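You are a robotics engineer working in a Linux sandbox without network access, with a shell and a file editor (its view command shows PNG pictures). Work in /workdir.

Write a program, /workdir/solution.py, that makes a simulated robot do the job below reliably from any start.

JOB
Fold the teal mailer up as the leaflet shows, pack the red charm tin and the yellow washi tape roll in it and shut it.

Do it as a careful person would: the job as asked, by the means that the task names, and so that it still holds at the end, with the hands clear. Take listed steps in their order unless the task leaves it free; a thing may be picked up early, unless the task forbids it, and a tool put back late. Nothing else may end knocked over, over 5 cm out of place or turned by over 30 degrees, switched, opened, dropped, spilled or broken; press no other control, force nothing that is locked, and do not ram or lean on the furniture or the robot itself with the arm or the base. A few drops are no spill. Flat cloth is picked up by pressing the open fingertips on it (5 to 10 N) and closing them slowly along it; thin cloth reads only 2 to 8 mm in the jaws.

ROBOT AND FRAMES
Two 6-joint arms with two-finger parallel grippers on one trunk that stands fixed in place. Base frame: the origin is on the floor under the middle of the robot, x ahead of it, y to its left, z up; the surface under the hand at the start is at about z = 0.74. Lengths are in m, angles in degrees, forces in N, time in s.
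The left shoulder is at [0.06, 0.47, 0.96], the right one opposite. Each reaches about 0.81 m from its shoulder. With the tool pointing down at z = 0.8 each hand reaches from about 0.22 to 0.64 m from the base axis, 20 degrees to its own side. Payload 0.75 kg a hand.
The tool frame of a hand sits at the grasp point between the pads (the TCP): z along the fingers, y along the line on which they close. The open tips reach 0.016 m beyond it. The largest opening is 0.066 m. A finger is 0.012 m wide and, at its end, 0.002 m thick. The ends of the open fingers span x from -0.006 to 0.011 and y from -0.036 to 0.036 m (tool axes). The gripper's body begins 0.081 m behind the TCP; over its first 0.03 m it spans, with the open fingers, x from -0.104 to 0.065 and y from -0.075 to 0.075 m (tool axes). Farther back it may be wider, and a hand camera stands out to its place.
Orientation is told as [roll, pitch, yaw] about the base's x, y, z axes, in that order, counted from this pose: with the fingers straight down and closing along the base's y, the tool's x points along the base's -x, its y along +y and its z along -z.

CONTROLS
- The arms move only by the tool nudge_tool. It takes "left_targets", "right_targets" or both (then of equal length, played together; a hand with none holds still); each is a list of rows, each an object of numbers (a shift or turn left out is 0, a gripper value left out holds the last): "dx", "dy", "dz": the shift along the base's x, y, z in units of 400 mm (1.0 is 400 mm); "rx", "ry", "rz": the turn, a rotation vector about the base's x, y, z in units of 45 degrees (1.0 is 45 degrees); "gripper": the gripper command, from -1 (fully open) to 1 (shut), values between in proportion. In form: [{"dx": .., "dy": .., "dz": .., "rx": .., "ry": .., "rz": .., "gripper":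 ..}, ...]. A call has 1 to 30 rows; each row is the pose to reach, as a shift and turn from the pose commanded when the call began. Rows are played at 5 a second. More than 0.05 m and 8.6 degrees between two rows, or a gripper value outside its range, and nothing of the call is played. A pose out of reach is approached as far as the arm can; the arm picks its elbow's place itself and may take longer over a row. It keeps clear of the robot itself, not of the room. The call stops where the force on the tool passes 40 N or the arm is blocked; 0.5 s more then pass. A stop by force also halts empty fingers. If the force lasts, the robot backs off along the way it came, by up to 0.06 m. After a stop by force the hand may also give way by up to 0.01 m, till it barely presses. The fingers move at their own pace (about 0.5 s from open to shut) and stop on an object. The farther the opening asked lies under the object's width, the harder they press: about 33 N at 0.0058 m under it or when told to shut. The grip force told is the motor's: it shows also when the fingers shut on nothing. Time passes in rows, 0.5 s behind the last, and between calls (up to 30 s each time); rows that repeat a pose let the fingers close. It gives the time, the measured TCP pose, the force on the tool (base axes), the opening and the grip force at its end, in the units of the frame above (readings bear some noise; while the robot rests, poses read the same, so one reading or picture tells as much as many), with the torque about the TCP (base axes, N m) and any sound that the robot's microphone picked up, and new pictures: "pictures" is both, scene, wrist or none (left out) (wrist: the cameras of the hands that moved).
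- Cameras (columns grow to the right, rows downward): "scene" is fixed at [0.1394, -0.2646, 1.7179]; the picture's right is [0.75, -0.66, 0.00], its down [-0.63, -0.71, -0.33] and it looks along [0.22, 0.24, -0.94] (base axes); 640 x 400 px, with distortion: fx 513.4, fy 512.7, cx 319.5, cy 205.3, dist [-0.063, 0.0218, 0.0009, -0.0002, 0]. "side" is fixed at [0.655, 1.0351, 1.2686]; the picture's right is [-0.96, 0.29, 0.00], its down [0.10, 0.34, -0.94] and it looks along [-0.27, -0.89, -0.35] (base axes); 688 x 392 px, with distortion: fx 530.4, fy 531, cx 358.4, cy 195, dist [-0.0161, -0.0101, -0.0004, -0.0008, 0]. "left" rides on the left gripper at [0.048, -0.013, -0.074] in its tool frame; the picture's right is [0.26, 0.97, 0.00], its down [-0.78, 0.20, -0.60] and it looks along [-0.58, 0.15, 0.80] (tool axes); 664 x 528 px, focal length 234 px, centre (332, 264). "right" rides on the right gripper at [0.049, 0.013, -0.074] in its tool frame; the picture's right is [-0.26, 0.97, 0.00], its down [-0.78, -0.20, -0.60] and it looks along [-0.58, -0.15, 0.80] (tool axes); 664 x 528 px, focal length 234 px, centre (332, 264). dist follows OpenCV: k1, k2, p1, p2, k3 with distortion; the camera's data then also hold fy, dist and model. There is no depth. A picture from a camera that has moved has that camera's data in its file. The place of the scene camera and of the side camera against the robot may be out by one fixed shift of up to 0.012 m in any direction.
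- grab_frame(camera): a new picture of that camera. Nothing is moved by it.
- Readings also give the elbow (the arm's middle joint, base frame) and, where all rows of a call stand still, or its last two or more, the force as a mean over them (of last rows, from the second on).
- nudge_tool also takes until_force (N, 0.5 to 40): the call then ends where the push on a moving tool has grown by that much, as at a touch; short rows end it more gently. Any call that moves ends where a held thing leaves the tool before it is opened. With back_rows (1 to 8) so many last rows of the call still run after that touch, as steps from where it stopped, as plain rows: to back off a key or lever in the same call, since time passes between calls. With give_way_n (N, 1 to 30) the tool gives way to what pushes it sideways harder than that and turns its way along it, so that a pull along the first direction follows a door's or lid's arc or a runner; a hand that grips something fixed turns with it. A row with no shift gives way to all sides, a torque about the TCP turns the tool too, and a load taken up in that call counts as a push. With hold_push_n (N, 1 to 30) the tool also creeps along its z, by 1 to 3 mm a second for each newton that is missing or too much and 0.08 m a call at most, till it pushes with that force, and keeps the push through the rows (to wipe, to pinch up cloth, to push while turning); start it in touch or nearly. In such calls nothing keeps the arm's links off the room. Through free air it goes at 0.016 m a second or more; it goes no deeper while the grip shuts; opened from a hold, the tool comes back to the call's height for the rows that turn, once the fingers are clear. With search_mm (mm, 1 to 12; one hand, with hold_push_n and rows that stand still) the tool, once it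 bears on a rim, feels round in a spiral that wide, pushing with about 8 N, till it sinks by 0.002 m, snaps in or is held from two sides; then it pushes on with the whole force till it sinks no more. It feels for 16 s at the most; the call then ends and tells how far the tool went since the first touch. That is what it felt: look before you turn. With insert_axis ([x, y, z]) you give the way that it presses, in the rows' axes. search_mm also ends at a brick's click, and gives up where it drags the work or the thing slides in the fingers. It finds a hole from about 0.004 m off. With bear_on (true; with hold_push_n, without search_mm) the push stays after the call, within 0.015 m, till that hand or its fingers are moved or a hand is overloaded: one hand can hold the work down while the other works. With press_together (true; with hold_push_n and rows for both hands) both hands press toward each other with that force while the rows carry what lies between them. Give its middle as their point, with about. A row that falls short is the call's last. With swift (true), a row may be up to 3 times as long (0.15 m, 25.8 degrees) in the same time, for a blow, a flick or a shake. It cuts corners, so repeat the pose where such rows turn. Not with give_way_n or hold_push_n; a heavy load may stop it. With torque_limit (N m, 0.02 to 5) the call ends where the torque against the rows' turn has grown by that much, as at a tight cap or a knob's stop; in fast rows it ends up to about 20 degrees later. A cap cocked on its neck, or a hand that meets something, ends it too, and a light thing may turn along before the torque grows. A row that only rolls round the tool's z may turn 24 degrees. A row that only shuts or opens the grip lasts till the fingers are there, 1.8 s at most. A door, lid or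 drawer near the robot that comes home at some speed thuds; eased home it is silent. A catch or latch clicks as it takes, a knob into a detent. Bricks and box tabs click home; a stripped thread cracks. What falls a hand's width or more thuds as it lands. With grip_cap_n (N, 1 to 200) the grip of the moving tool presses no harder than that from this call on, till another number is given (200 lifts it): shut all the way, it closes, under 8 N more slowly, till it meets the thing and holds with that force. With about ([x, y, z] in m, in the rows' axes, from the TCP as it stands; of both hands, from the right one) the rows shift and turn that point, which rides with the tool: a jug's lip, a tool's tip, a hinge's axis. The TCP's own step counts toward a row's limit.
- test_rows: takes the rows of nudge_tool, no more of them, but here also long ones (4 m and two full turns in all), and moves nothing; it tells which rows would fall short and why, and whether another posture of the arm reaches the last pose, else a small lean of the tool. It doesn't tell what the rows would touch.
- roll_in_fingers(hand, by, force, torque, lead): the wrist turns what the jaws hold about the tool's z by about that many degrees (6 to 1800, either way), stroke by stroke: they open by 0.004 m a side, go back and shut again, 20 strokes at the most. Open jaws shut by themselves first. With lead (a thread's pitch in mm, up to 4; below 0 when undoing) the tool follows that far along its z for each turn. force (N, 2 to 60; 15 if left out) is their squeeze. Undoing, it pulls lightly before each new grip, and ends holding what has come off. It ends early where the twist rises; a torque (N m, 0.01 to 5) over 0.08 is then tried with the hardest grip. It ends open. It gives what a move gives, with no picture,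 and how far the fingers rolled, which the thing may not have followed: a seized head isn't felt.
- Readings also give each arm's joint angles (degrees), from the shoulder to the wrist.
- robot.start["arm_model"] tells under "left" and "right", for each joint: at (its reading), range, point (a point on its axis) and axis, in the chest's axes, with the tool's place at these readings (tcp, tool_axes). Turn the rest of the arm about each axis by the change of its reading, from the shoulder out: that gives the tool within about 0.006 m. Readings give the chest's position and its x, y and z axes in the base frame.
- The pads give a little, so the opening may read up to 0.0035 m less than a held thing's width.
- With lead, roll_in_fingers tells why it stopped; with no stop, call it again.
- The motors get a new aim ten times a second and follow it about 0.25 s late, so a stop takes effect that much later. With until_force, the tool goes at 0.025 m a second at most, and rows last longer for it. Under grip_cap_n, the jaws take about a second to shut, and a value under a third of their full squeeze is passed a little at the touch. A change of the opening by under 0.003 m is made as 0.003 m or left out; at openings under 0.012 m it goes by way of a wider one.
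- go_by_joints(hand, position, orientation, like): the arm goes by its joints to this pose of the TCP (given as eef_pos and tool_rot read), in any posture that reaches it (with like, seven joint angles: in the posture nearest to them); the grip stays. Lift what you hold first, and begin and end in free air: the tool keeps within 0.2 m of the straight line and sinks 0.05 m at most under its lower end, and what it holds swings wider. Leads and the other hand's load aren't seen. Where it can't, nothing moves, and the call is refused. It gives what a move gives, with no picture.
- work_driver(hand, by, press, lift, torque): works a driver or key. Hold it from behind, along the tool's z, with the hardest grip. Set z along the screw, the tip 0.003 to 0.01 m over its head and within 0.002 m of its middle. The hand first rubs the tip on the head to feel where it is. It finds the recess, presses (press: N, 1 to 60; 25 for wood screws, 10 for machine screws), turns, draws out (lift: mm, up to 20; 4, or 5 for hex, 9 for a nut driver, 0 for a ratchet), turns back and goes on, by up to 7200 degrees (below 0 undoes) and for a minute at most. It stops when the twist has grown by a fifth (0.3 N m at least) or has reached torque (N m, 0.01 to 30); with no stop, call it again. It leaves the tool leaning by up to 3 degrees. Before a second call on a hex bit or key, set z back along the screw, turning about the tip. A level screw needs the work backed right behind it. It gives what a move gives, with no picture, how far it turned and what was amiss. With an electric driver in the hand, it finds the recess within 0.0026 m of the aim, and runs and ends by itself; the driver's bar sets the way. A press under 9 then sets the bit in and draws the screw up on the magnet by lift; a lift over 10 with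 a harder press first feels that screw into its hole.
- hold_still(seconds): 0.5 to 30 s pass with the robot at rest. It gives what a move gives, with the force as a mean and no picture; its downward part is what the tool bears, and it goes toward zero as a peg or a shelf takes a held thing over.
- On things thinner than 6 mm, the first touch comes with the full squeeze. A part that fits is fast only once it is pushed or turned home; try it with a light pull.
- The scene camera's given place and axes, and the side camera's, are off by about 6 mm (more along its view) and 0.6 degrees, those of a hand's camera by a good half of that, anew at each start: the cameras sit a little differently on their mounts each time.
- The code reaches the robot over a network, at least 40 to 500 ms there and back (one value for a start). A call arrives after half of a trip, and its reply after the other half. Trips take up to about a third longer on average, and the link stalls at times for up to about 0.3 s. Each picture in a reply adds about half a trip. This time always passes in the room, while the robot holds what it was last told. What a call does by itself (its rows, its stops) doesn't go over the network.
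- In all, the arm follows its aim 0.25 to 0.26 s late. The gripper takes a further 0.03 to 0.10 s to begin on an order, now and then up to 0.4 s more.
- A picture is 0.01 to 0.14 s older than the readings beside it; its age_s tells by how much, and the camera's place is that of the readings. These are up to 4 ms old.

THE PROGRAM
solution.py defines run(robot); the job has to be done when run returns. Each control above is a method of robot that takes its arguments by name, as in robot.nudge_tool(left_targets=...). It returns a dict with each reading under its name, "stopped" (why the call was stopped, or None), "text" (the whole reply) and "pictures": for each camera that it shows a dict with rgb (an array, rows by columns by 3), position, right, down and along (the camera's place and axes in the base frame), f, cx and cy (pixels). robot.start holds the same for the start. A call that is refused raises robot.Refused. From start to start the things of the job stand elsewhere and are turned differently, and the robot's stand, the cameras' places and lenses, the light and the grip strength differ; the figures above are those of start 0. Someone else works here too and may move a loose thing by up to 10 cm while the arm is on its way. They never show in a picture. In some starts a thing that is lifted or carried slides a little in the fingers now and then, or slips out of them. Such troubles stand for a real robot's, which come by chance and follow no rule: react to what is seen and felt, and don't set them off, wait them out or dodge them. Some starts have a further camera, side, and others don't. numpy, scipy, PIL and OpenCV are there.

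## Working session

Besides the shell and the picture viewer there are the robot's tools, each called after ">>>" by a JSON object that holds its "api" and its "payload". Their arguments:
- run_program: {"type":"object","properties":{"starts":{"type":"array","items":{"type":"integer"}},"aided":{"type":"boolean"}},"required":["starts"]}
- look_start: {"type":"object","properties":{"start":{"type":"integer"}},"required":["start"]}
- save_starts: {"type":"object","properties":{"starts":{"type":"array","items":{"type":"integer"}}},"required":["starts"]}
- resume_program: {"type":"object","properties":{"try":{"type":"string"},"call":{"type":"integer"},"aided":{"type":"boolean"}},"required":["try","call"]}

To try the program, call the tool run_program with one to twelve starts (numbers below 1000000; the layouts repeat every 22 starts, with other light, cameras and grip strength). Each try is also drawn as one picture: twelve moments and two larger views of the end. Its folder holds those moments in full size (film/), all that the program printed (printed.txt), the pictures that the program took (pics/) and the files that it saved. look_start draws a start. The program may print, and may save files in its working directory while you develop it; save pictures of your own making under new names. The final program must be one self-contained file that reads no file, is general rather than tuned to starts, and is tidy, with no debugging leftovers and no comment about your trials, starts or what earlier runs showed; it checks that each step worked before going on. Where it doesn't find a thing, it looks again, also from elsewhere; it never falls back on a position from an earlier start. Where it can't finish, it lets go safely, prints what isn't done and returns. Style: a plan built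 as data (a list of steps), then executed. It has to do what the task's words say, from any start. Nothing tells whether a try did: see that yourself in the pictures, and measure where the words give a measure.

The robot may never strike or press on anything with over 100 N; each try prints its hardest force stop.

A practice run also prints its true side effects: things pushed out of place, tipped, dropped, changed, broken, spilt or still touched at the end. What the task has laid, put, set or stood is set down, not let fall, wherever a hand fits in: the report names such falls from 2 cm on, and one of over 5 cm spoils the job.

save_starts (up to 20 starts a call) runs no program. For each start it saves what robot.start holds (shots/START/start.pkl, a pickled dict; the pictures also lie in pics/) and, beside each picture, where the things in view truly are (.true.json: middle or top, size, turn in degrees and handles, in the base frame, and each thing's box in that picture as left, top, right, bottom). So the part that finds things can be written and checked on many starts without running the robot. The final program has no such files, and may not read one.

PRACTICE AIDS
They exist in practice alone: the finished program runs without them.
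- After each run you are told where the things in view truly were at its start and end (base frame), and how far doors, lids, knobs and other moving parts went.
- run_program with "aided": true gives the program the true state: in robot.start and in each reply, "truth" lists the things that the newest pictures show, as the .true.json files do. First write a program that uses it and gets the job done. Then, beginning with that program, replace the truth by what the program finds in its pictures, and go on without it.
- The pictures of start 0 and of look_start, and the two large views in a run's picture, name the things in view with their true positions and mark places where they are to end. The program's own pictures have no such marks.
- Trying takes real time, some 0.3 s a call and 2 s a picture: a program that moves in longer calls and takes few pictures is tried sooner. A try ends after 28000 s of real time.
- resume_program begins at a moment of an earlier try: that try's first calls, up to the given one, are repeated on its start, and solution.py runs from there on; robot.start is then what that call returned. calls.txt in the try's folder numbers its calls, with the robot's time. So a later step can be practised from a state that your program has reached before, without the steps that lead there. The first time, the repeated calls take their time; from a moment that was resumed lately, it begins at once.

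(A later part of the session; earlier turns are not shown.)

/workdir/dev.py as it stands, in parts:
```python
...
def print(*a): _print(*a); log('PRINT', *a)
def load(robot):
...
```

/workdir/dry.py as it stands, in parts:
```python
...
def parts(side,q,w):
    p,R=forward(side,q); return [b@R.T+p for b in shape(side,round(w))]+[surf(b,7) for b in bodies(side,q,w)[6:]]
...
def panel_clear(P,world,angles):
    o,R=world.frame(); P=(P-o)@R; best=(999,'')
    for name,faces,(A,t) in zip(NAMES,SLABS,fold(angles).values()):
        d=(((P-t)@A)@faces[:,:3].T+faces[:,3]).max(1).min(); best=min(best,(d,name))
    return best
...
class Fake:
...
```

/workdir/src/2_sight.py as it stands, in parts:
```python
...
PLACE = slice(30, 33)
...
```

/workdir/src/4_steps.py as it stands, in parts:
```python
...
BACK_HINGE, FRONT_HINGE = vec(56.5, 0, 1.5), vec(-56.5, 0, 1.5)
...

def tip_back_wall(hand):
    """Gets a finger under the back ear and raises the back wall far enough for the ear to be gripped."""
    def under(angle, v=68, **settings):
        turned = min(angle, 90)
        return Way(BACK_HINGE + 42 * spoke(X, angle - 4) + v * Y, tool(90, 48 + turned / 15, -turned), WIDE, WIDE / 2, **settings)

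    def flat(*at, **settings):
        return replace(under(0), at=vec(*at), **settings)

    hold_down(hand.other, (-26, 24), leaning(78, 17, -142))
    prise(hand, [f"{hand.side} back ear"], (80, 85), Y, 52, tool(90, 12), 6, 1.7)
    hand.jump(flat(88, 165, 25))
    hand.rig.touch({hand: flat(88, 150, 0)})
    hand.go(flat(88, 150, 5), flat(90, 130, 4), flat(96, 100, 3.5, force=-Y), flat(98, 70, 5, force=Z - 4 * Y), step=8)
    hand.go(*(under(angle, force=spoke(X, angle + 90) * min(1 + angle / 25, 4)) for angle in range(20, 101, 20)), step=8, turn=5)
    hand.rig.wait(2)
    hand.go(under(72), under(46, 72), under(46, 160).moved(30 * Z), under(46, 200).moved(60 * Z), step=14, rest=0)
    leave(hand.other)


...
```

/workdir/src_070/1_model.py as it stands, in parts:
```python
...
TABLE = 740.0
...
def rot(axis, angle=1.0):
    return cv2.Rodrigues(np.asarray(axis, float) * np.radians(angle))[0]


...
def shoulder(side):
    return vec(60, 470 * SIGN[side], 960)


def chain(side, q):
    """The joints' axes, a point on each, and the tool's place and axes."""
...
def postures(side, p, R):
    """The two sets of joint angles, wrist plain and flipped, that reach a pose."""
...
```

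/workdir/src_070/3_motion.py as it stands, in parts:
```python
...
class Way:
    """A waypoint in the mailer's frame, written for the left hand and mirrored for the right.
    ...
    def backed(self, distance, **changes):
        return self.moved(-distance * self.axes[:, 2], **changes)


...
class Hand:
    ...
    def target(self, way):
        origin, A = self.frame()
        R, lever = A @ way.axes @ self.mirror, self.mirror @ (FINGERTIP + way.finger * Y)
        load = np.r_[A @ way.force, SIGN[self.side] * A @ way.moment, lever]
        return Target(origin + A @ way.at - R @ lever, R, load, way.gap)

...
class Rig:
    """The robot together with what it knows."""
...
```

```bash
cd /workdir; awk '/##### 4 /{f=1} f' runs/076_start23/log.txt | sed -e 's/carry_out\///; s/tip_back_wall/tbw/' | cut -c1-110 | grep "tbw \|LOOK" | tr -s ' '; for s in 25 26 27 28 29 30 32 33; do grep -h "tip_back_wall l:" runs/076_start$s/log.txt | sed -e 's/carry_out\/tip_back_wall//; s/w0 //; s/w66 //' | tr -s ' ' | cut -c1-90| head -2 | tr '\n' ' '; echo; done
```

```text
62 LOOK slr 310,-8,0 err [1.3, 2.3, -0.5] ag [0.8, 0.85, 0.78] 0.8s 
68 LOOK r 312,-7,-1 err [2.7, 3.6, -0.6] ag [0.89] 0.5s eRB=-0(0)
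77 LOOK r 312,-9,0 err [2.2, 3.0, -0.1] ag [0.93] 0.6s eRB=12(13)
81 119s tbw l:e(4,0,0) w0 18N r:e(11,12,0) w66 14N | 3,0,4 | B=2 Lid=-2 eRB=44 
82 124s tbw l:e(3,0,0) w0 20N r:e(-12,-4,-1) w66 8N | 2,0,4 | eRB=60 
83 127s tbw | 3,0,4 | 
84 132s tbw l:e(3,0,0) w0 19N r:e(0,0,0) w66 9N | 3,0,4 | eRB=46 
92 LOOK slr 315,-6,4 err [1.2, 2.5, -0.3] ag [0.84, 0.88, 0.75] 1.8s B=2 eRB=47(46)
106 LOOK slr 298,4,1 err [1.4, 2.8, -0.5] ag [0.82, 0.89, 0.75] 0.8s 
112 LOOK r 299,4,0 err [2.4, 3.3, -0.6] ag [0.87] 0.6s eRB=46(47)
116 184s tbw l:e(1,0,0) w0 22N r:e(1,-4,7) w66 8N | 0,-2,2 | eRB=156 
117 190s tbw l:e(1,0,0) w0 21N r:e(-11,-4,-1) w66 9N | 0,-2,2 | eRB=82 
118 192s tbw | 0,-2,2 | 
119 197s tbw l:e(4,0,0) w0 20N r:e(-1,0,0) w66 8N | 4,-1,5 | eRB=63 
127 LOOK slr 304,6,5 err [0.9, 1.7, -0.2] ag [0.81, 0.91, 0.73] 1.9s B=0(-0) eRB=65(63)
133 LOOK r 305,6,5 err [2.5, 3.3, -0.3] ag [0.85] 0.5s eRB=63(63)
137 226s tbw l:e(1,-1,0) w0 18N r:e(-2,-6,6) w66 8N | -1,-3,0 | eRB=162 
138 232s tbw l:e(1,-1,0) w0 22N r:e(-11,-4,-2) w66 9N | -1,-3,0 | eRB=88 
139 235s tbw | -1,-3,0 | 
140 239s tbw l:e(5,0,0) w0 20N r:e(0,0,0) w66 9N | 6,0,5 | eRB=69 
148 LOOK slr 311,8,10 err [1.2, 2.2, -0.3] ag [0.87, 0.9, 0.72] 2.4s B=-0(-0) eRB=70(69)
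162 LOOK slr 300,6,1 err [0.8, 1.8, 0.1] ag [0.84, 0.91, 0.78] 0.8s 
168 LOOK r 301,7,1 err [2.1, 3.6, -0.0] ag [0.85] 0.4s eRB=69(69)
172 292s tbw l:e(0,0,0) w0 21N r:e(-2,-5,6) w66 9N | -1,-4,1 | eRB=161 
173 297s tbw l:e(1,0,0) w0 22N r:e(-11,-5,-1) w66 8N | -1,-4,1 | eRB=90 
174 300s tbw | -1,-4,1 | 
175 305s tbw l:e(5,1,0) w0 20N r:e(-1,0,0) w66 9N | 5,-1,5 | eRB=71 
183 LOOK slr 307,8,6 err [0.7, 2.0, -0.3] ag [0.83, 0.93, 0.76] 2.0s B=-0(-0) eRB=70(71)
85 121s l:e(4,1,0) 19N r:e(11,9,0) 12N | 5,4,5 | B=4 eRB=43  86 126s l:e(4,1,0) 21N r:e(19,14,-2) 10N | 5,4,5 | B=82  
97 126s l:e(3,1,0) 20N r:e(11,8,-1) 13N | 7,1,4 | B=4 eRB=42  98 132s l:e(3,1,0) 20N r:e(18,13,-1) 12N | 7,1,4 | B=82 eRB=37  
103 154s l:e(3,1,0) 20N r:e(11,10,0) 14N | 7,0,4 | B=4 eRB=43  104 160s l:e(4,1,0) 23N r:e(20,15,-1) 12N | 8,0,5 | B=82  
72 124s l:e(4,0,0) 20N r:e(10,10,0) 14N | 3,5,4 | B=4 eRB=44  73 129s l:e(4,0,0) 22N r:e(16,14,-3) 13N | 3,5,5 | B=86 eRB=56  
103 150s l:e(4,0,0) 21N r:e(10,9,0) 11N | -3,2,5 | B=5 eRB=42  104 155s l:e(4,0,0) 20N r:e(13,11,-1) 11N | -2,3,5 | B=90 eRB=23  
85 121s l:e(4,0,0) 18N r:e(12,9,1) 13N | 4,0,5 | B=5 eRB=44  86 127s l:e(4,1,0) 18N r:e(-13,-4,1) 9N | 4,1,6 | B=18 eRB=54  
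99 155s l:e(3,0,0) 19N r:e(9,9,-1) 13N | 4,5,4 | B=4 eRB=43  100 160s l:e(3,1,0) 20N r:e(14,14,-3) 13N | 5,6,4 | B=87 eRB=44  
85 121s l:e(4,1,0) 21N r:e(10,10,0) 12N | -9,1,4 | B=5 eRB=43  86 126s l:e(3,0,0) 21N r:e(16,15,-2) 12N | -9,0,4 | B=88 eRB=38  
```

```bash
cd /workdir; cat > t.py <<'E'
import sys; sys.argv=['x']; __name__='x'
exec(open('dry.py').read())
r=pickle.load(open(f'/workdir/shots/9/start.pkl','rb')); f=Fake(r); rig=f.rig=Rig(f); w=rig.world
h=rig.hands['right']
def pinch(wall, ear, gap=0, ang=43):
    A = rot(-Y, wall) @ rot(X, ear)
    axes = A @ rot(Z, ang) @ [[0, 0, -1], [1, 0, 0], [0, -1, 0]]
    return Way(BACK_HINGE + 85 * Y + A @ [28, 31, 0], axes, gap)
for x in (297,311):
  w.state[PLACE]=x,5,0
  for wall,ear in ((0,45),(0,60),(0,70),(0,80),(0,90),(15,55),(15,70),(30,50),(44,40),(44,15),(70,10)):
    out=[]
    for back in (0,70):
        t=h.target(pinch(wall,ear,36).backed(back)); q=postures('right',t.p,t.R)[1]; P=parts('right',q,36)
        ang={**w.angles,'back':wall,'right back ear':ear}
        out.append(f"q{q} d{np.linalg.norm(chain('right',q)[1][3]-shoulder('right')):.0f} tab{min(p[:,2].min() for p in P[2:])-TABLE:.0f} fing{min(p[:,2].min() for p in P[:2])-TABLE:.0f} pan{min(panel_clear(p,w,ang)[0] for p in P[2:]):.0f}")
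    print(x,wall,ear,*out)
E
python3 t.py
```

```text
297 0 45 q[  29.   65.   58. -129.  -94.  174.] d557 tab3 fing7 pan23 q[  24.   69.   43. -130. -105.  180.] d583 tab37 fing40 pan65
297 0 60 q[  32.   66.   50. -137.  -98. -169.] d571 tab15 fing15 pan23 q[  28.   73.   27. -136. -112. -161.] d600 tab56 fing57 pan64
297 0 70 q[  34.   69.   42. -142. -103. -157.] d585 tab20 fing20 pan25 q[  30.   79.   12. -139. -120. -147.] d606 tab65 fing65 pan62
297 0 80 q[  37.   76.   25. -145. -112. -144.] d602 tab25 fing25 pan25 q[  33.   78.   12. -143. -123. -140.] d606 tab72 fing72 pan69
297 0 90 q[  39.   82.   12. -147. -121. -133.] d606 tab31 fing30 pan28 q[  36.   78.   12. -147. -126. -133.] d606 tab77 fing76 pan74
297 15 55 q[  33.   52.   72. -140.  -79.  178.] d524 tab51 fing20 pan24 q[  29.   50.   64. -142.  -89. -179.] d544 tab102 fing71 pan65
297 15 70 q[  37.   54.   64. -149.  -83. -163.] d543 tab68 fing28 pan25 q[  34.   53.   53. -150.  -94. -160.] d566 tab124 fing84 pan65
297 30 50 q[  35.   42.   88. -139.  -61.  166.] d476 tab68 fing24 pan25 q[  31.   36.   85. -143.  -70.  168.] d484 tab125 fing81 pan65
297 44 40 q[  36.   36.  100. -131.  -47.  144.] d432 tab69 fing24 pan21 q[  31.   27.  101. -137.  -55.  147.] d428 tab126 fing81 pan65
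297 44 15 q[  29.   45.   94. -120.  -63.  112.] d456 tab28 fing11 pan19 q[  22.   40.   93. -126.  -70.  115.] d459 tab72 fing56 pan70
297 70 10 q[  33.   35.  110. -109.  -42.   82.] d395 tab54 fing20 pan18 q[  27.   25.  114. -117.  -48.   87.] d379 tab105 fing71 pan72
311 0 45 q[  28.   68.   52. -129.  -97.  176.] d569 tab3 fing7 pan23 q[  23.   74.   33. -129. -109. -176.] d596 tab37 fing40 pan65
311 0 60 q[  31.   69.   43. -137. -101. -167.] d583 tab15 fing15 pan23 q[  27.   81.   12. -134. -118. -155.] d606 tab56 fing57 pan63
311 0 70 q[  34.   74.   32. -141. -107. -154.] d597 tab20 fing20 pan25 q[  30.   79.   12. -139. -121. -147.] d606 tab65 fing65 pan65
311 0 80 q[  36.   83.   12. -143. -118. -140.] d606 tab26 fing25 pan26 q[  33.   78.   12. -144. -124. -140.] d606 tab72 fing72 pan69
311 0 90 q[  38.   82.   12. -148. -122. -133.] d606 tab31 fing31 pan29 q[  36.   78.   12. -148. -127. -133.] d606 tab77 fing76 pan74
311 15 55 q[  33.   54.   67. -140.  -81.  179.] d536 tab51 fing20 pan24 q[  28.   53.   58. -142.  -91. -178.] d556 tab102 fing71 pan65
311 15 70 q[  37.   56.   59. -149.  -86. -162.] d554 tab68 fing28 pan25 q[  33.   57.   47. -150.  -98. -159.] d578 tab124 fing84 pan65
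311 30 50 q[  35.   44.   84. -140.  -63.  167.] d488 tab68 fing24 pan25 q[  30.   38.   82. -143.  -72.  169.] d496 tab125 fing81 pan65
311 44 40 q[  35.   37.   97. -132.  -49.  145.] d444 tab69 fing24 pan21 q[  30.   29.   98. -137.  -56.  148.] d440 tab126 fing81 pan65
311 44 15 q[  28.   47.   90. -121.  -64.  114.] d469 tab28 fing11 pan19 q[  22.   42.   89. -127.  -72.  116.] d472 tab72 fing56 pan70
311 70 10 q[  32.   36.  107. -111.  -43.   84.] d406 tab54 fing20 pan18 q[  26.   27.  111. -119.  -50.   89.] d391 tab105 fing71 pan72
```

```bash
cd /workdir && ls && wc -l src/* && cat src/1_model.py
```

```text
an4.py
an5.py
an6.py
an7.py
an8.py
an9.py
bm.py
build.py
cfg.py
dev.py
dry.py
dry2.py
dry3.py
dv.py
e30.py
e31.py
e32.py
e33.py
e34.py
e35.py
e36.py
e37.py
e38.py
e39.py
ed.py
ev.py
geo.py
hand.py
kin.py
kinlib.py
lg.sh
lib4.py
model.py
mont.py
old
opt.py
p_.py
pics
res.py
resume.txt
runs
shots
sl.py
sm.py
smoke.py
solution.py
src
src_063
src_064
src_066
src_070
st.sh
start0
steps.py
t.py
util.py
v
vis0.py
x1.py
  264 src/1_model.py
  330 src/2_sight.py
  224 src/3_motion.py
  584 src/4_steps.py
   83 src/5_plan.py
 1485 total
"""Folds a die-cut mailer, packs a tin and a tape roll in it and shuts it.

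Lengths are in mm, angles in degrees, forces in N, moments in N m. The mailer's frame lies on the
table under the middle of its floor: u towards the lid, v to the left, z up.
"""
import re
from collections import namedtuple
from contextlib import suppress
from copy import deepcopy
from dataclasses import dataclass, field, replace
from functools import cached_property, partial
from typing import Callable

import cv2
import numpy as np
from scipy.linalg import block_diag
from scipy.ndimage import gaussian_filter1d
from scipy.spatial import ConvexHull
from scipy.spatial.transform import Rotation

# ---------------------------------------------------------------- geometry

X, Y, Z = np.eye(3)
DOWN = np.diag([-1.0, 1.0, -1.0])
TABLE = 740.0


class Failed(Exception):
    """A step did not go as planned."""


def vec(*values):
    return np.array(values, float)


def cos(angle):
    return np.cos(np.radians(angle))


def sin(angle):
    return np.sin(np.radians(angle))


def wrap(angle):
    return (angle + 180) % 360 - 180


def rot(axis, angle=1.0):
    return cv2.Rodrigues(np.asarray(axis, float) * np.radians(angle))[0]


def turn_between(start, end):
    return Rotation.from_matrix(end @ start.T).as_rotvec(degrees=True)


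def tool(towards, tilt, spin=0):
    """Axes of a hand that is spun about the vertical and then leans towards an azimuth."""
    return rot(rot(Z, towards) @ Y, tilt) @ rot(Z, spin) @ DOWN


def leaning(towards, tilt, spin=0):
    """Like tool, with the spin counted from where the jaws close in the plane of the lean."""
    return tool(towards, tilt, towards - 90 + spin)


# ---------------------------------------------------------------- the arms

SIGN = {"left": 1, "right": -1}
UPPER_ARM, FOREARM, WRIST, ELBOW_RISE = 305.9, 300.3, 199.7, 11.31
FINGERTIP = vec(2, 0, 16)
WIDE = 66.0
STIFFNESS = vec(78, 180, 300, 50, 80, 15)


def shoulder(side):
    return vec(60, 470 * SIGN[side], 960)


def chain(side, q):
    """The joints' axes, a point on each, and the tool's place and axes."""
    s, root = -SIGN[side], shoulder(side)
    waist = rot(Z, s * q[0])
    elbow = root + waist @ rot(Y, q[1] + ELBOW_RISE) @ Z * UPPER_ARM
    forearm = waist @ rot(Y, q[1] + q[2])
    wrist = elbow + forearm[:, 2] * FOREARM
    rolled = forearm @ rot(Z, s * q[3])
    bent = rolled @ rot(Y, q[4])
    axes = np.array([s * Z, waist[:, 1], waist[:, 1], s * forearm[:, 2], rolled[:, 1], s * bent[:, 2]])
    points = np.array([root, root, elbow, wrist, wrist, wrist])
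    return axes, points, wrist + WRIST * bent[:, 2], bent @ rot(Z, s * q[5])


def forward(side, q):
    return chain(side, q)[2:]


def postures(side, p, R):
    """The two sets of joint angles, wrist plain and flipped, that reach a pose."""
    s, w = -SIGN[side], p - WRIST * R[:, 2] - shoulder(side)
    d = min(np.linalg.norm(w), UPPER_ARM + FOREARM - 1e-3)
    heading, slope = np.degrees([np.arctan2(w[1], w[0]), np.arctan2(np.hypot(w[0], w[1]), w[2])])
    upper = slope - np.degrees(np.arccos((UPPER_ARM**2 + d**2 - FOREARM**2) / (2 * UPPER_ARM * d)))
    lower = slope + np.degrees(np.arccos((FOREARM**2 + d**2 - UPPER_ARM**2) / (2 * FOREARM * d)))
    hand = (rot(Z, heading) @ rot(Y, lower)).T @ R
    roll, bend, twist = Rotation.from_matrix(hand).as_euler("ZYZ", degrees=True)
    q = vec(s * heading, upper - ELBOW_RISE, lower - upper + ELBOW_RISE, s * roll, bend, s * twist)
    return q, wrap(q * [1, 1, 1, 1, -1, 1] + [0, 0, 0, 180, 0, 180])


def inverse(side, p, R, near):
    return min((near + wrap(q - near) for q in postures(side, p, R)), key=lambda q: np.abs(q - near).sum())


def slack(side, q):
    """How far each joint sags under the arm's weight, and its dead band."""
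    axes, points, _, R = chain(side, q)

    def lever(arm):
        return (np.cross(arm / 1000, -Z) * axes).sum(1)

    sag = (lever(points[2] - points) * [0, 2.09, 0, 0, 0, 0] + lever(points[3] - points) * [0, 1.48, 1.59, 0, 0, 0]
           + lever(R[:, 2] * 100) * [0, 2.1, 1.26, 5.07, 2.44, 0])
    return sag, vec(0.14, 0.28 + 0.45 * sag[1], 0.37, 0.19, 0.22, 0.15)


def bending(side, q, load):
    """How far the soft joints give under a load: force, moment and its point in the tool's frame."""
    axes, points, p, R = chain(side, q)
    torques = np.cross(axes, (p + R @ load[6:] - points) / 1000) @ load[:3] + axes @ load[3:6]
    return np.degrees(torques / STIFFNESS)


def cuboid(xs, ys, zs):
    return np.array([(x, y, z) for x in xs for y in ys for z in zs], float)


TRUNK = cuboid((0, 183), (-600, 600), (780, 833))


def bodies(side, q, width):
    """Corners of convex bodies that enclose the two fingers, the gripper and the arm."""
    _, points, p, R = chain(side, q)
    a = width / 2
    fingers = [np.vstack([cuboid((-3, 7), (s * a, s * (a + 2)), (16,)),
                          cuboid((-28, 23), (s * (a + 4), s * (a + 31)), (-45, -60))]) for s in (1, -1)]
    gripper = [cuboid((-34, 24), (-75, 75), (-100, -60)), cuboid((-30, 30), (-30, 30), (-215, -81)),
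               cuboid((-108, -30), (-25, 25), (-148, -98)), cuboid((25, 68), (-28, 28), (-95, -62))]
    joint = 50 * np.vstack([np.eye(3), -np.eye(3)])
    return [part @ R.T + p for part in fingers + gripper] + [np.vstack([joint + points[k], joint + points[k + 1]]) for k in (1, 2)]


# ---------------------------------------------------------------- the mailer

@dataclass
class Panel:
    parent: str
    pivot: tuple
    axis: np.ndarray
    corners: list
    creased: tuple


def die_cut():
    """The flat blank. A panel's `creased` numbers the sides that are creases, not cuts."""
    def mirrored(half):
        return half + [(u, -v) for u, v in half[::-1]]

    panels = {
        "floor": Panel(None, None, None, mirrored([(-56.5, 88.2), (56.5, 88.2)]), (0, 1, 2, 3)),
        "front": Panel("floor", (-56.5, 0), Y, mirrored([(-56.5, 85), (-115, 85)]), (0, 2, 3)),
        "back": Panel("floor", (56.5, 0), -Y, mirrored([(56.5, 85), (115.5, 85)]), (0, 1, 2, 3)),
        "lid": Panel("back", (115.5, 0), -Y, mirrored([(115.5, 77), (225.3, 77)]), (0, 1, 2, 3)),
        "tuck": Panel("lid", (225.3, 0), -Y, mirrored([(225.3, 73), (261, 72.5), (271, 66.8), (276, 59), (277.8, 52)]), (9,)),
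    }
    ear = [(59.1, 85), (59.1, 134), (63, 137.3), (96.7, 137.3), (110.2, 113.6), (112.7, 85)]
    wing = [(117, 77), (118, 87), (125, 99.5), (141, 114.8), (167, 128.6), (199, 128), (217.6, 77)]
    for side, s in SIGN.items():
        for name, parent, corners, creased in (
                ("front ear", "front", [(-u, v) for u, v in ear], (5,)),
                ("back ear", "back", ear, (5,)),
                ("outer", "floor", [(-57.2, 88.2), (57.2, 88.2), (57.2, 147.3), (-57.2, 147.3)], (0, 2)),
                ("top", f"{side} outer", [(-53.2, 147.3), (53.2, 147.3), (53.2, 154.1), (-53.2, 154.1)], (0, 2)),
                ("inner", f"{side} top", [(-53, 154.1), (53, 154.1), (50.7, 211.5), (-50.7, 211.5)], (0,)),
                ("wing", "lid", wing, (6,))):
            panels[f"{side} {name}"] = Panel(parent, (0, s * corners[0][1]), s * X, [(u, s * v) for u, v in corners], creased)
    return panels


PANELS = die_cut()
NAMES = list(PANELS)
CREASES = NAMES[1:]
CARD = 3.0


def fold(angles):
    """Each panel's turn and shift from its place in the flat blank."""
    frames = {"floor": (np.eye(3), np.zeros(3))}
    for name in CREASES:
        panel = PANELS[name]
        (R, t), turn, pivot = frames[panel.parent], rot(panel.axis, angles[name]), vec(*panel.pivot, CARD / 2)
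        frames[name] = R @ turn, R @ (pivot - turn @ pivot) + t
    return frames


def carried_by(name):
    return [name] + [n for child in CREASES if PANELS[child].parent == name for n in carried_by(child)]


def outline_points(spacing=3.5):
    """Points along the panels' sides and the floor's slots: place, outward direction, panel, on a crease."""
    rows = []
    for k, (name, panel) in enumerate(PANELS.items()):
        corners = np.array(panel.corners)
        for i, (a, b) in enumerate(zip(corners, np.roll(corners, -1, 0))):
            length = np.linalg.norm(b - a)
            out = vec(b[1] - a[1], a[0] - b[0]) / length
            out *= np.sign(out @ (a - corners.mean(0)))
            count = max(int(length / spacing), 1)
            for p in a + (b - a) * (np.arange(count)[:, None] + 0.5) / count:
                in_thumb_notch = name == "front" and i == 1 and abs(p[1]) < 13
                if not in_thumb_notch:
                    rows.append(([*p, CARD / 2], [*out, 0], k, i in panel.creased))
    slot = [((u, v), (0, out)) for u in np.arange(21, 40, spacing) for v, out in ((80.9, 1), (85, -1))]
    slot += [((18.1, 83), (1, 0)), ((40.7, 83), (-1, 0))]
    for flip in ((1, 1), (1, -1), (-1, 1), (-1, -1)):
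        rows += [([*np.multiply(p, flip), CARD / 2], [*np.multiply(out, flip), 0], 0, False) for p, out in slot]
    return [np.array(column) for column in zip(*rows)]


EDGE_POINT, EDGE_OUT, EDGE_PANEL, EDGE_CREASED = outline_points()
EDGE_MOVED = {name: np.isin(EDGE_PANEL, [NAMES.index(n) for n in carried_by(name)]) for name in CREASES}
SLABS = [np.unique(ConvexHull([(u, v, z) for u, v in panel.corners for z in (0.2, CARD - 0.2)]).equations.round(5), axis=0)
         for panel in PANELS.values()]


def first_hit(frames, eye, points, own=-1):
    """For each ray from the eye to a point, the share of the way at which it enters a panel."""
    first = np.full(len(points), np.inf)
    for k, (faces, (R, t)) in enumerate(zip(SLABS, frames.values())):
        normals = faces[:, :3] @ R.T
        rate = normals @ (points - eye).T + 1e-9
        share = -(normals @ (eye - t) + faces[:, 3])[:, None] / rate
        enters, leaves = np.where(rate < 0, share, 0).max(0), np.where(rate > 0, share, np.inf).min(0)
        first = np.where((enters < leaves) & (own != k), np.minimum(first, enters), first)
    return first


# ---------------------------------------------------------------- the things to pack

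@dataclass(frozen=True)
class Thing:
    """Its top face is a rounded rectangle with a coloured rim; `colour` weighs red, green and blue."""
    name: str
    half: tuple
    rounding: float
    rim: float
    height: float
    colour: tuple


TIN = Thing("red charm tin", (35, 23), 1, 4, 18, (1, -1, 0))
TAPE = Thing("yellow washi tape roll", (0, 0), 24.5, 8.5, 16, (0, 1, -1))
```

```bash
cd /workdir && cat src/3_motion.py
```

```text
# ---------------------------------------------------------------- moving the hands

@dataclass
class Way:
    """A waypoint in the mailer's frame, written for the left hand and mirrored for the right.

    It leads the point between the fingertips, or the point `finger` mm from there along the jaws.
    `gap` is the opening; `force` and `moment` are what the hand is meant to exert there.
    """
    at: np.ndarray
    axes: np.ndarray
    gap: float = None
    finger: float = 0
    force: np.ndarray = (0, 0, 0)
    moment: np.ndarray = (0, 0, 0)

    def moved(self, shift=0, **changes):
        return replace(self, at=np.add(self.at, shift), **changes)

    def backed(self, distance, **changes):
        return self.moved(-distance * self.axes[:, 2], **changes)


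Target = namedtuple("Target", "p R load gap")


class Hand:
    """One arm. Its commands make up for sag, joint friction, the expected load and the reading errors."""

    def __init__(self, rig, side):
        self.rig, self.side, self.mirror = rig, side, np.diag([1.0, SIGN[side], 1.0])
        self.rise, self.bearing, self.carrying = 0, 0, False
        self.take_stock()

    @property
    def other(self):
        return self.rig.hands["right" if self.side == "left" else "left"]

    @property
    def joints(self):
        return joints_read(self.rig.reply, self.side)

    @property
    def errors(self):
        return self.rig.world.joint_errors(self.side)

    @property
    def width(self):
        return self.rig.reply[f"{self.side}_width"] * 1000

    def take_stock(self):
        self.aim, self.drift, self.load = self.joints, np.zeros(6), np.r_[np.zeros(6), FINGERTIP]
        self.command = forward(self.side, self.aim - slack(self.side, self.aim)[0])

    def frame(self):
        origin, R = self.rig.world.frame()
        return origin + Z * self.rise, R @ self.mirror

    def local(self, p, R, finger=0):
        """A pose of the tool in the base frame as a waypoint."""
        (origin, A), R = self.frame(), R @ self.mirror
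        return Way(A.T @ (p + R @ (FINGERTIP + finger * Y) - origin), A.T @ R, finger=finger)

    def fixed(self, at, axes, **settings):
        """The waypoint for a fingertip's place on the table, given in the base's (mirrored) axes."""
        R = self.mirror @ axes @ self.mirror
        return self.local(self.mirror @ at + Z * TABLE - R @ FINGERTIP, R).moved(**settings)

    def now(self, finger=0):
        return self.local(*forward(self.side, self.joints + self.errors), finger)

    def aimed(self, finger=0):
        return self.local(*forward(self.side, self.aim + self.errors), finger)

    def lag(self):
        return self.now().at - self.aimed().at

    def target(self, way):
        origin, A = self.frame()
        R, lever = A @ way.axes @ self.mirror, self.mirror @ (FINGERTIP + way.finger * Y)
        load = np.r_[A @ way.force, SIGN[self.side] * A @ way.moment, lever]
        return Target(origin + A @ way.at - R @ lever, R, load, way.gap)

    def staying(self):
        return Target(*forward(self.side, self.aim + self.errors), self.load, None)

    def rows(self, targets):
        (p_start, R_start), rows = self.command, []
        for p, R, load, gap in targets:
            q = inverse(self.side, p, R, self.aim + self.errors) - self.errors
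            bend, (sag, band) = bending(self.side, q, load), slack(self.side, q)
            stride = q - self.aim + 0.2 * (bend - bending(self.side, self.aim, self.load))
            self.aim, self.load, self.drift = q, load, np.clip(self.drift + stride / 0.12, -1, 1)
            self.command = forward(self.side, q - sag + band * self.drift + bend)
            values = np.r_[(self.command[0] - p_start) / 400, turn_between(R_start, self.command[1]) / 45]
            rows.append(dict(zip(("dx", "dy", "dz", "rx", "ry", "rz"), values.tolist())))
            if gap is not None:
                rows[-1]["gripper"] = float(1 - 2 * np.clip(gap / WIDE, 0, 1))
        return rows

    def swing(self, q):
        sag, band = slack(self.side, q)
        drift = np.clip((q - self.joints) / 0.5, -1, 1)
        p, R = forward(self.side, q - sag + band * drift)
        orientation = Rotation.from_matrix(R @ DOWN).as_euler("xyz", degrees=True)
        self.rig.call("go_by_joints", hand=self.side, position=(p / 1000).tolist(), orientation=orientation.tolist(),
                      like=np.insert(q, 2, 0).tolist())
        self.aim, self.drift, self.load, self.command = q, drift, np.r_[np.zeros(6), FINGERTIP], (p, R)
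        if np.abs(self.joints - q).max() > 4:
            self.take_stock()
            raise Failed(f"the {self.side} arm did not take up its posture")

    def jump(self, way, flipped=False):
        """Goes through free air by the joints. The wrist is flipped high up and off to the side."""
        self.rise = 0
        p, R = self.target(way)[:2]
        q = postures(self.side, p, R)[flipped] - self.errors
        if q[4] * self.aim[4] < 0:
            high = postures(self.side, self.mirror @ vec(320, 380, 925), DOWN)[0]
            for wrist in (self.aim, q):
                self.swing(np.r_[high[:3], wrist[3], np.clip(wrist[4], -25, 25), wrist[5]])
        if np.abs(q - self.aim).max() > 0.5:
            self.swing(q)

    def go(self, *ways, **pace):
        self.rig.move({self: ways}, **pace)

    def shift(self, *shifts, **pace):
        self.go(*(self.aimed().moved(shift) for shift in shifts), **pace)

    def grip(self, gap, squeeze=200):
        self.go(self.aimed().moved(gap=gap), rest=2, grip_cap_n=squeeze)

    def hold(self, way, force=11):
        """Presses on the mailer and, from then on, leans against what the other hand exerts."""
        self.rig.touch({self: way})
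        self.bearing = force

    def bracing(self, against, share):
        return self.staying()._replace(load=np.r_[-share * against.load[:2], -self.bearing, 0, 0, 0, FINGERTIP])

    def release(self):
        self.bearing, way = 0, self.aimed()
        self.go(way.moved(force=-3 * Z), way.moved(12 * Z), step=8, rest=0)


class Rig:
    """The robot together with what it knows."""

    def __init__(self, robot):
        self.robot, self.reply, self.world = robot, robot.start, World()
        self.hands = {side: Hand(self, side) for side in SIGN}
        self.heard, self.views, self.locked = "", [], {}

    def call(self, control, **arguments):
        reply = getattr(self.robot, control)(**arguments)
        self.reply = {**self.reply, "stopped": None, **reply}
        self.heard += " ".join(re.findall(r"heard.*", reply["text"]))
        return self.reply

    def wait(self, seconds):
        self.call("hold_still", seconds=seconds)

    def move(self, routes, step=25, turn=6, rest=1, share=0.8, **options):
        """Leads hands through their waypoints, at most `step` mm and `turn` degrees to a row."""
        targets = {hand: [hand.target(way) for way in ways] for hand, ways in routes.items()}
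        first = next(iter(routes))
        if first.other.bearing and first.other not in routes:
            targets[first.other] = [first.other.bracing(target, share) for target in targets[first]]
        paths, starts = {hand: [] for hand in targets}, [hand.staying() for hand in targets]
        for ends in zip(*targets.values()):
            count = int(np.ceil(max(max(np.linalg.norm(b.p - a.p) / step, np.linalg.norm(turn_between(a.R, b.R)) / turn,
                                        np.linalg.norm((b.load - a.load)[:3] * [1, 1, 0.5]) / 3, 0.5) for a, b in zip(starts, ends))))
            for path, a, b in zip(paths.values(), starts, ends):
                lever, swing = b.load[6:], turn_between(a.R, b.R)
                for t in np.arange(1, count + 1) / count:
                    R, point = rot(swing, t) @ a.R, (1 - t) * (a.p + a.R @ lever) + t * (b.p + b.R @ lever)
                    path.append(Target(point - R @ lever, R, np.r_[((1 - t) * a.load + t * b.load)[:6], lever], b.gap))
            starts = ends
        self.play({hand: path + path[-1:] * rest for hand, path in paths.items()}, options)

    def play(self, paths, options):
        while any(paths.values()):
            rows = {f"{hand.side}_targets": hand.rows(path[:30]) for hand, path in paths.items()}
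            reply, played = self.call("nudge_tool", **rows, **options), 30
            trouble = re.search(r".*out of reach.*", reply["text"])
            if reply["stopped"] or trouble:
                for hand in self.hands.values():
                    hand.take_stock()
                let_go = re.search(r"row (\d+).*left the tool", reply["stopped"] or "")
                if not let_go:
                    raise Failed(reply["stopped"] or trouble[0])
                played = max(int(let_go[1]) - 1, 1)
            paths = {hand: path[played:] for hand, path in paths.items()}

    def touch(self, ways):
        """Sets fingertips down on their waypoints and learns at what height they bear."""
        self.move({hand: [way.moved(10 * Z)] for hand, way in ways.items()}, step=15, rest=0)
        self.move({hand: [way.moved(-Z, force=-5 * Z)] for hand, way in ways.items()}, step=4)
        for hand, way in ways.items():
            miss = hand.now(way.finger).at - way.at
            if np.abs(miss).max() > 12:
                raise Failed(f"the {hand.side} hand did not come down where it should")
            p, R = hand.target(way.moved(miss))[:2]
            hand.aim, hand.rise = inverse(hand.side, p, R, hand.aim) - hand.errors, hand.rise + miss[2]

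    def shoot(self, *cameras):
        self.views = [View(name, self.call("grab_frame", camera=name)) for name in cameras]
        for view in self.views:
            self.world.mask_robot(view)
        return self.views

    def look(self, *cameras, creases=(), slip=4):
        """Brings the mailer's place and creases up to date; `creases` are those that were worked on."""
        self.world.loosen(slip, slip / 2.5)
        self.world.doubt = {name: min(np.hypot(doubt, 10 if name in creases else slip / 2), 12) for name, doubt in self.world.doubt.items()}
        self.world.expect(self.locked, 0.5)
        world = self.world.revised(self.shoot(*cameras), [name for name in creases if name not in self.locked])
        found, seen = world.support(self.views)
        if found < 0.42 * seen:
            raise Failed("the mailer is not seen where it should be")
        self.world = world
```

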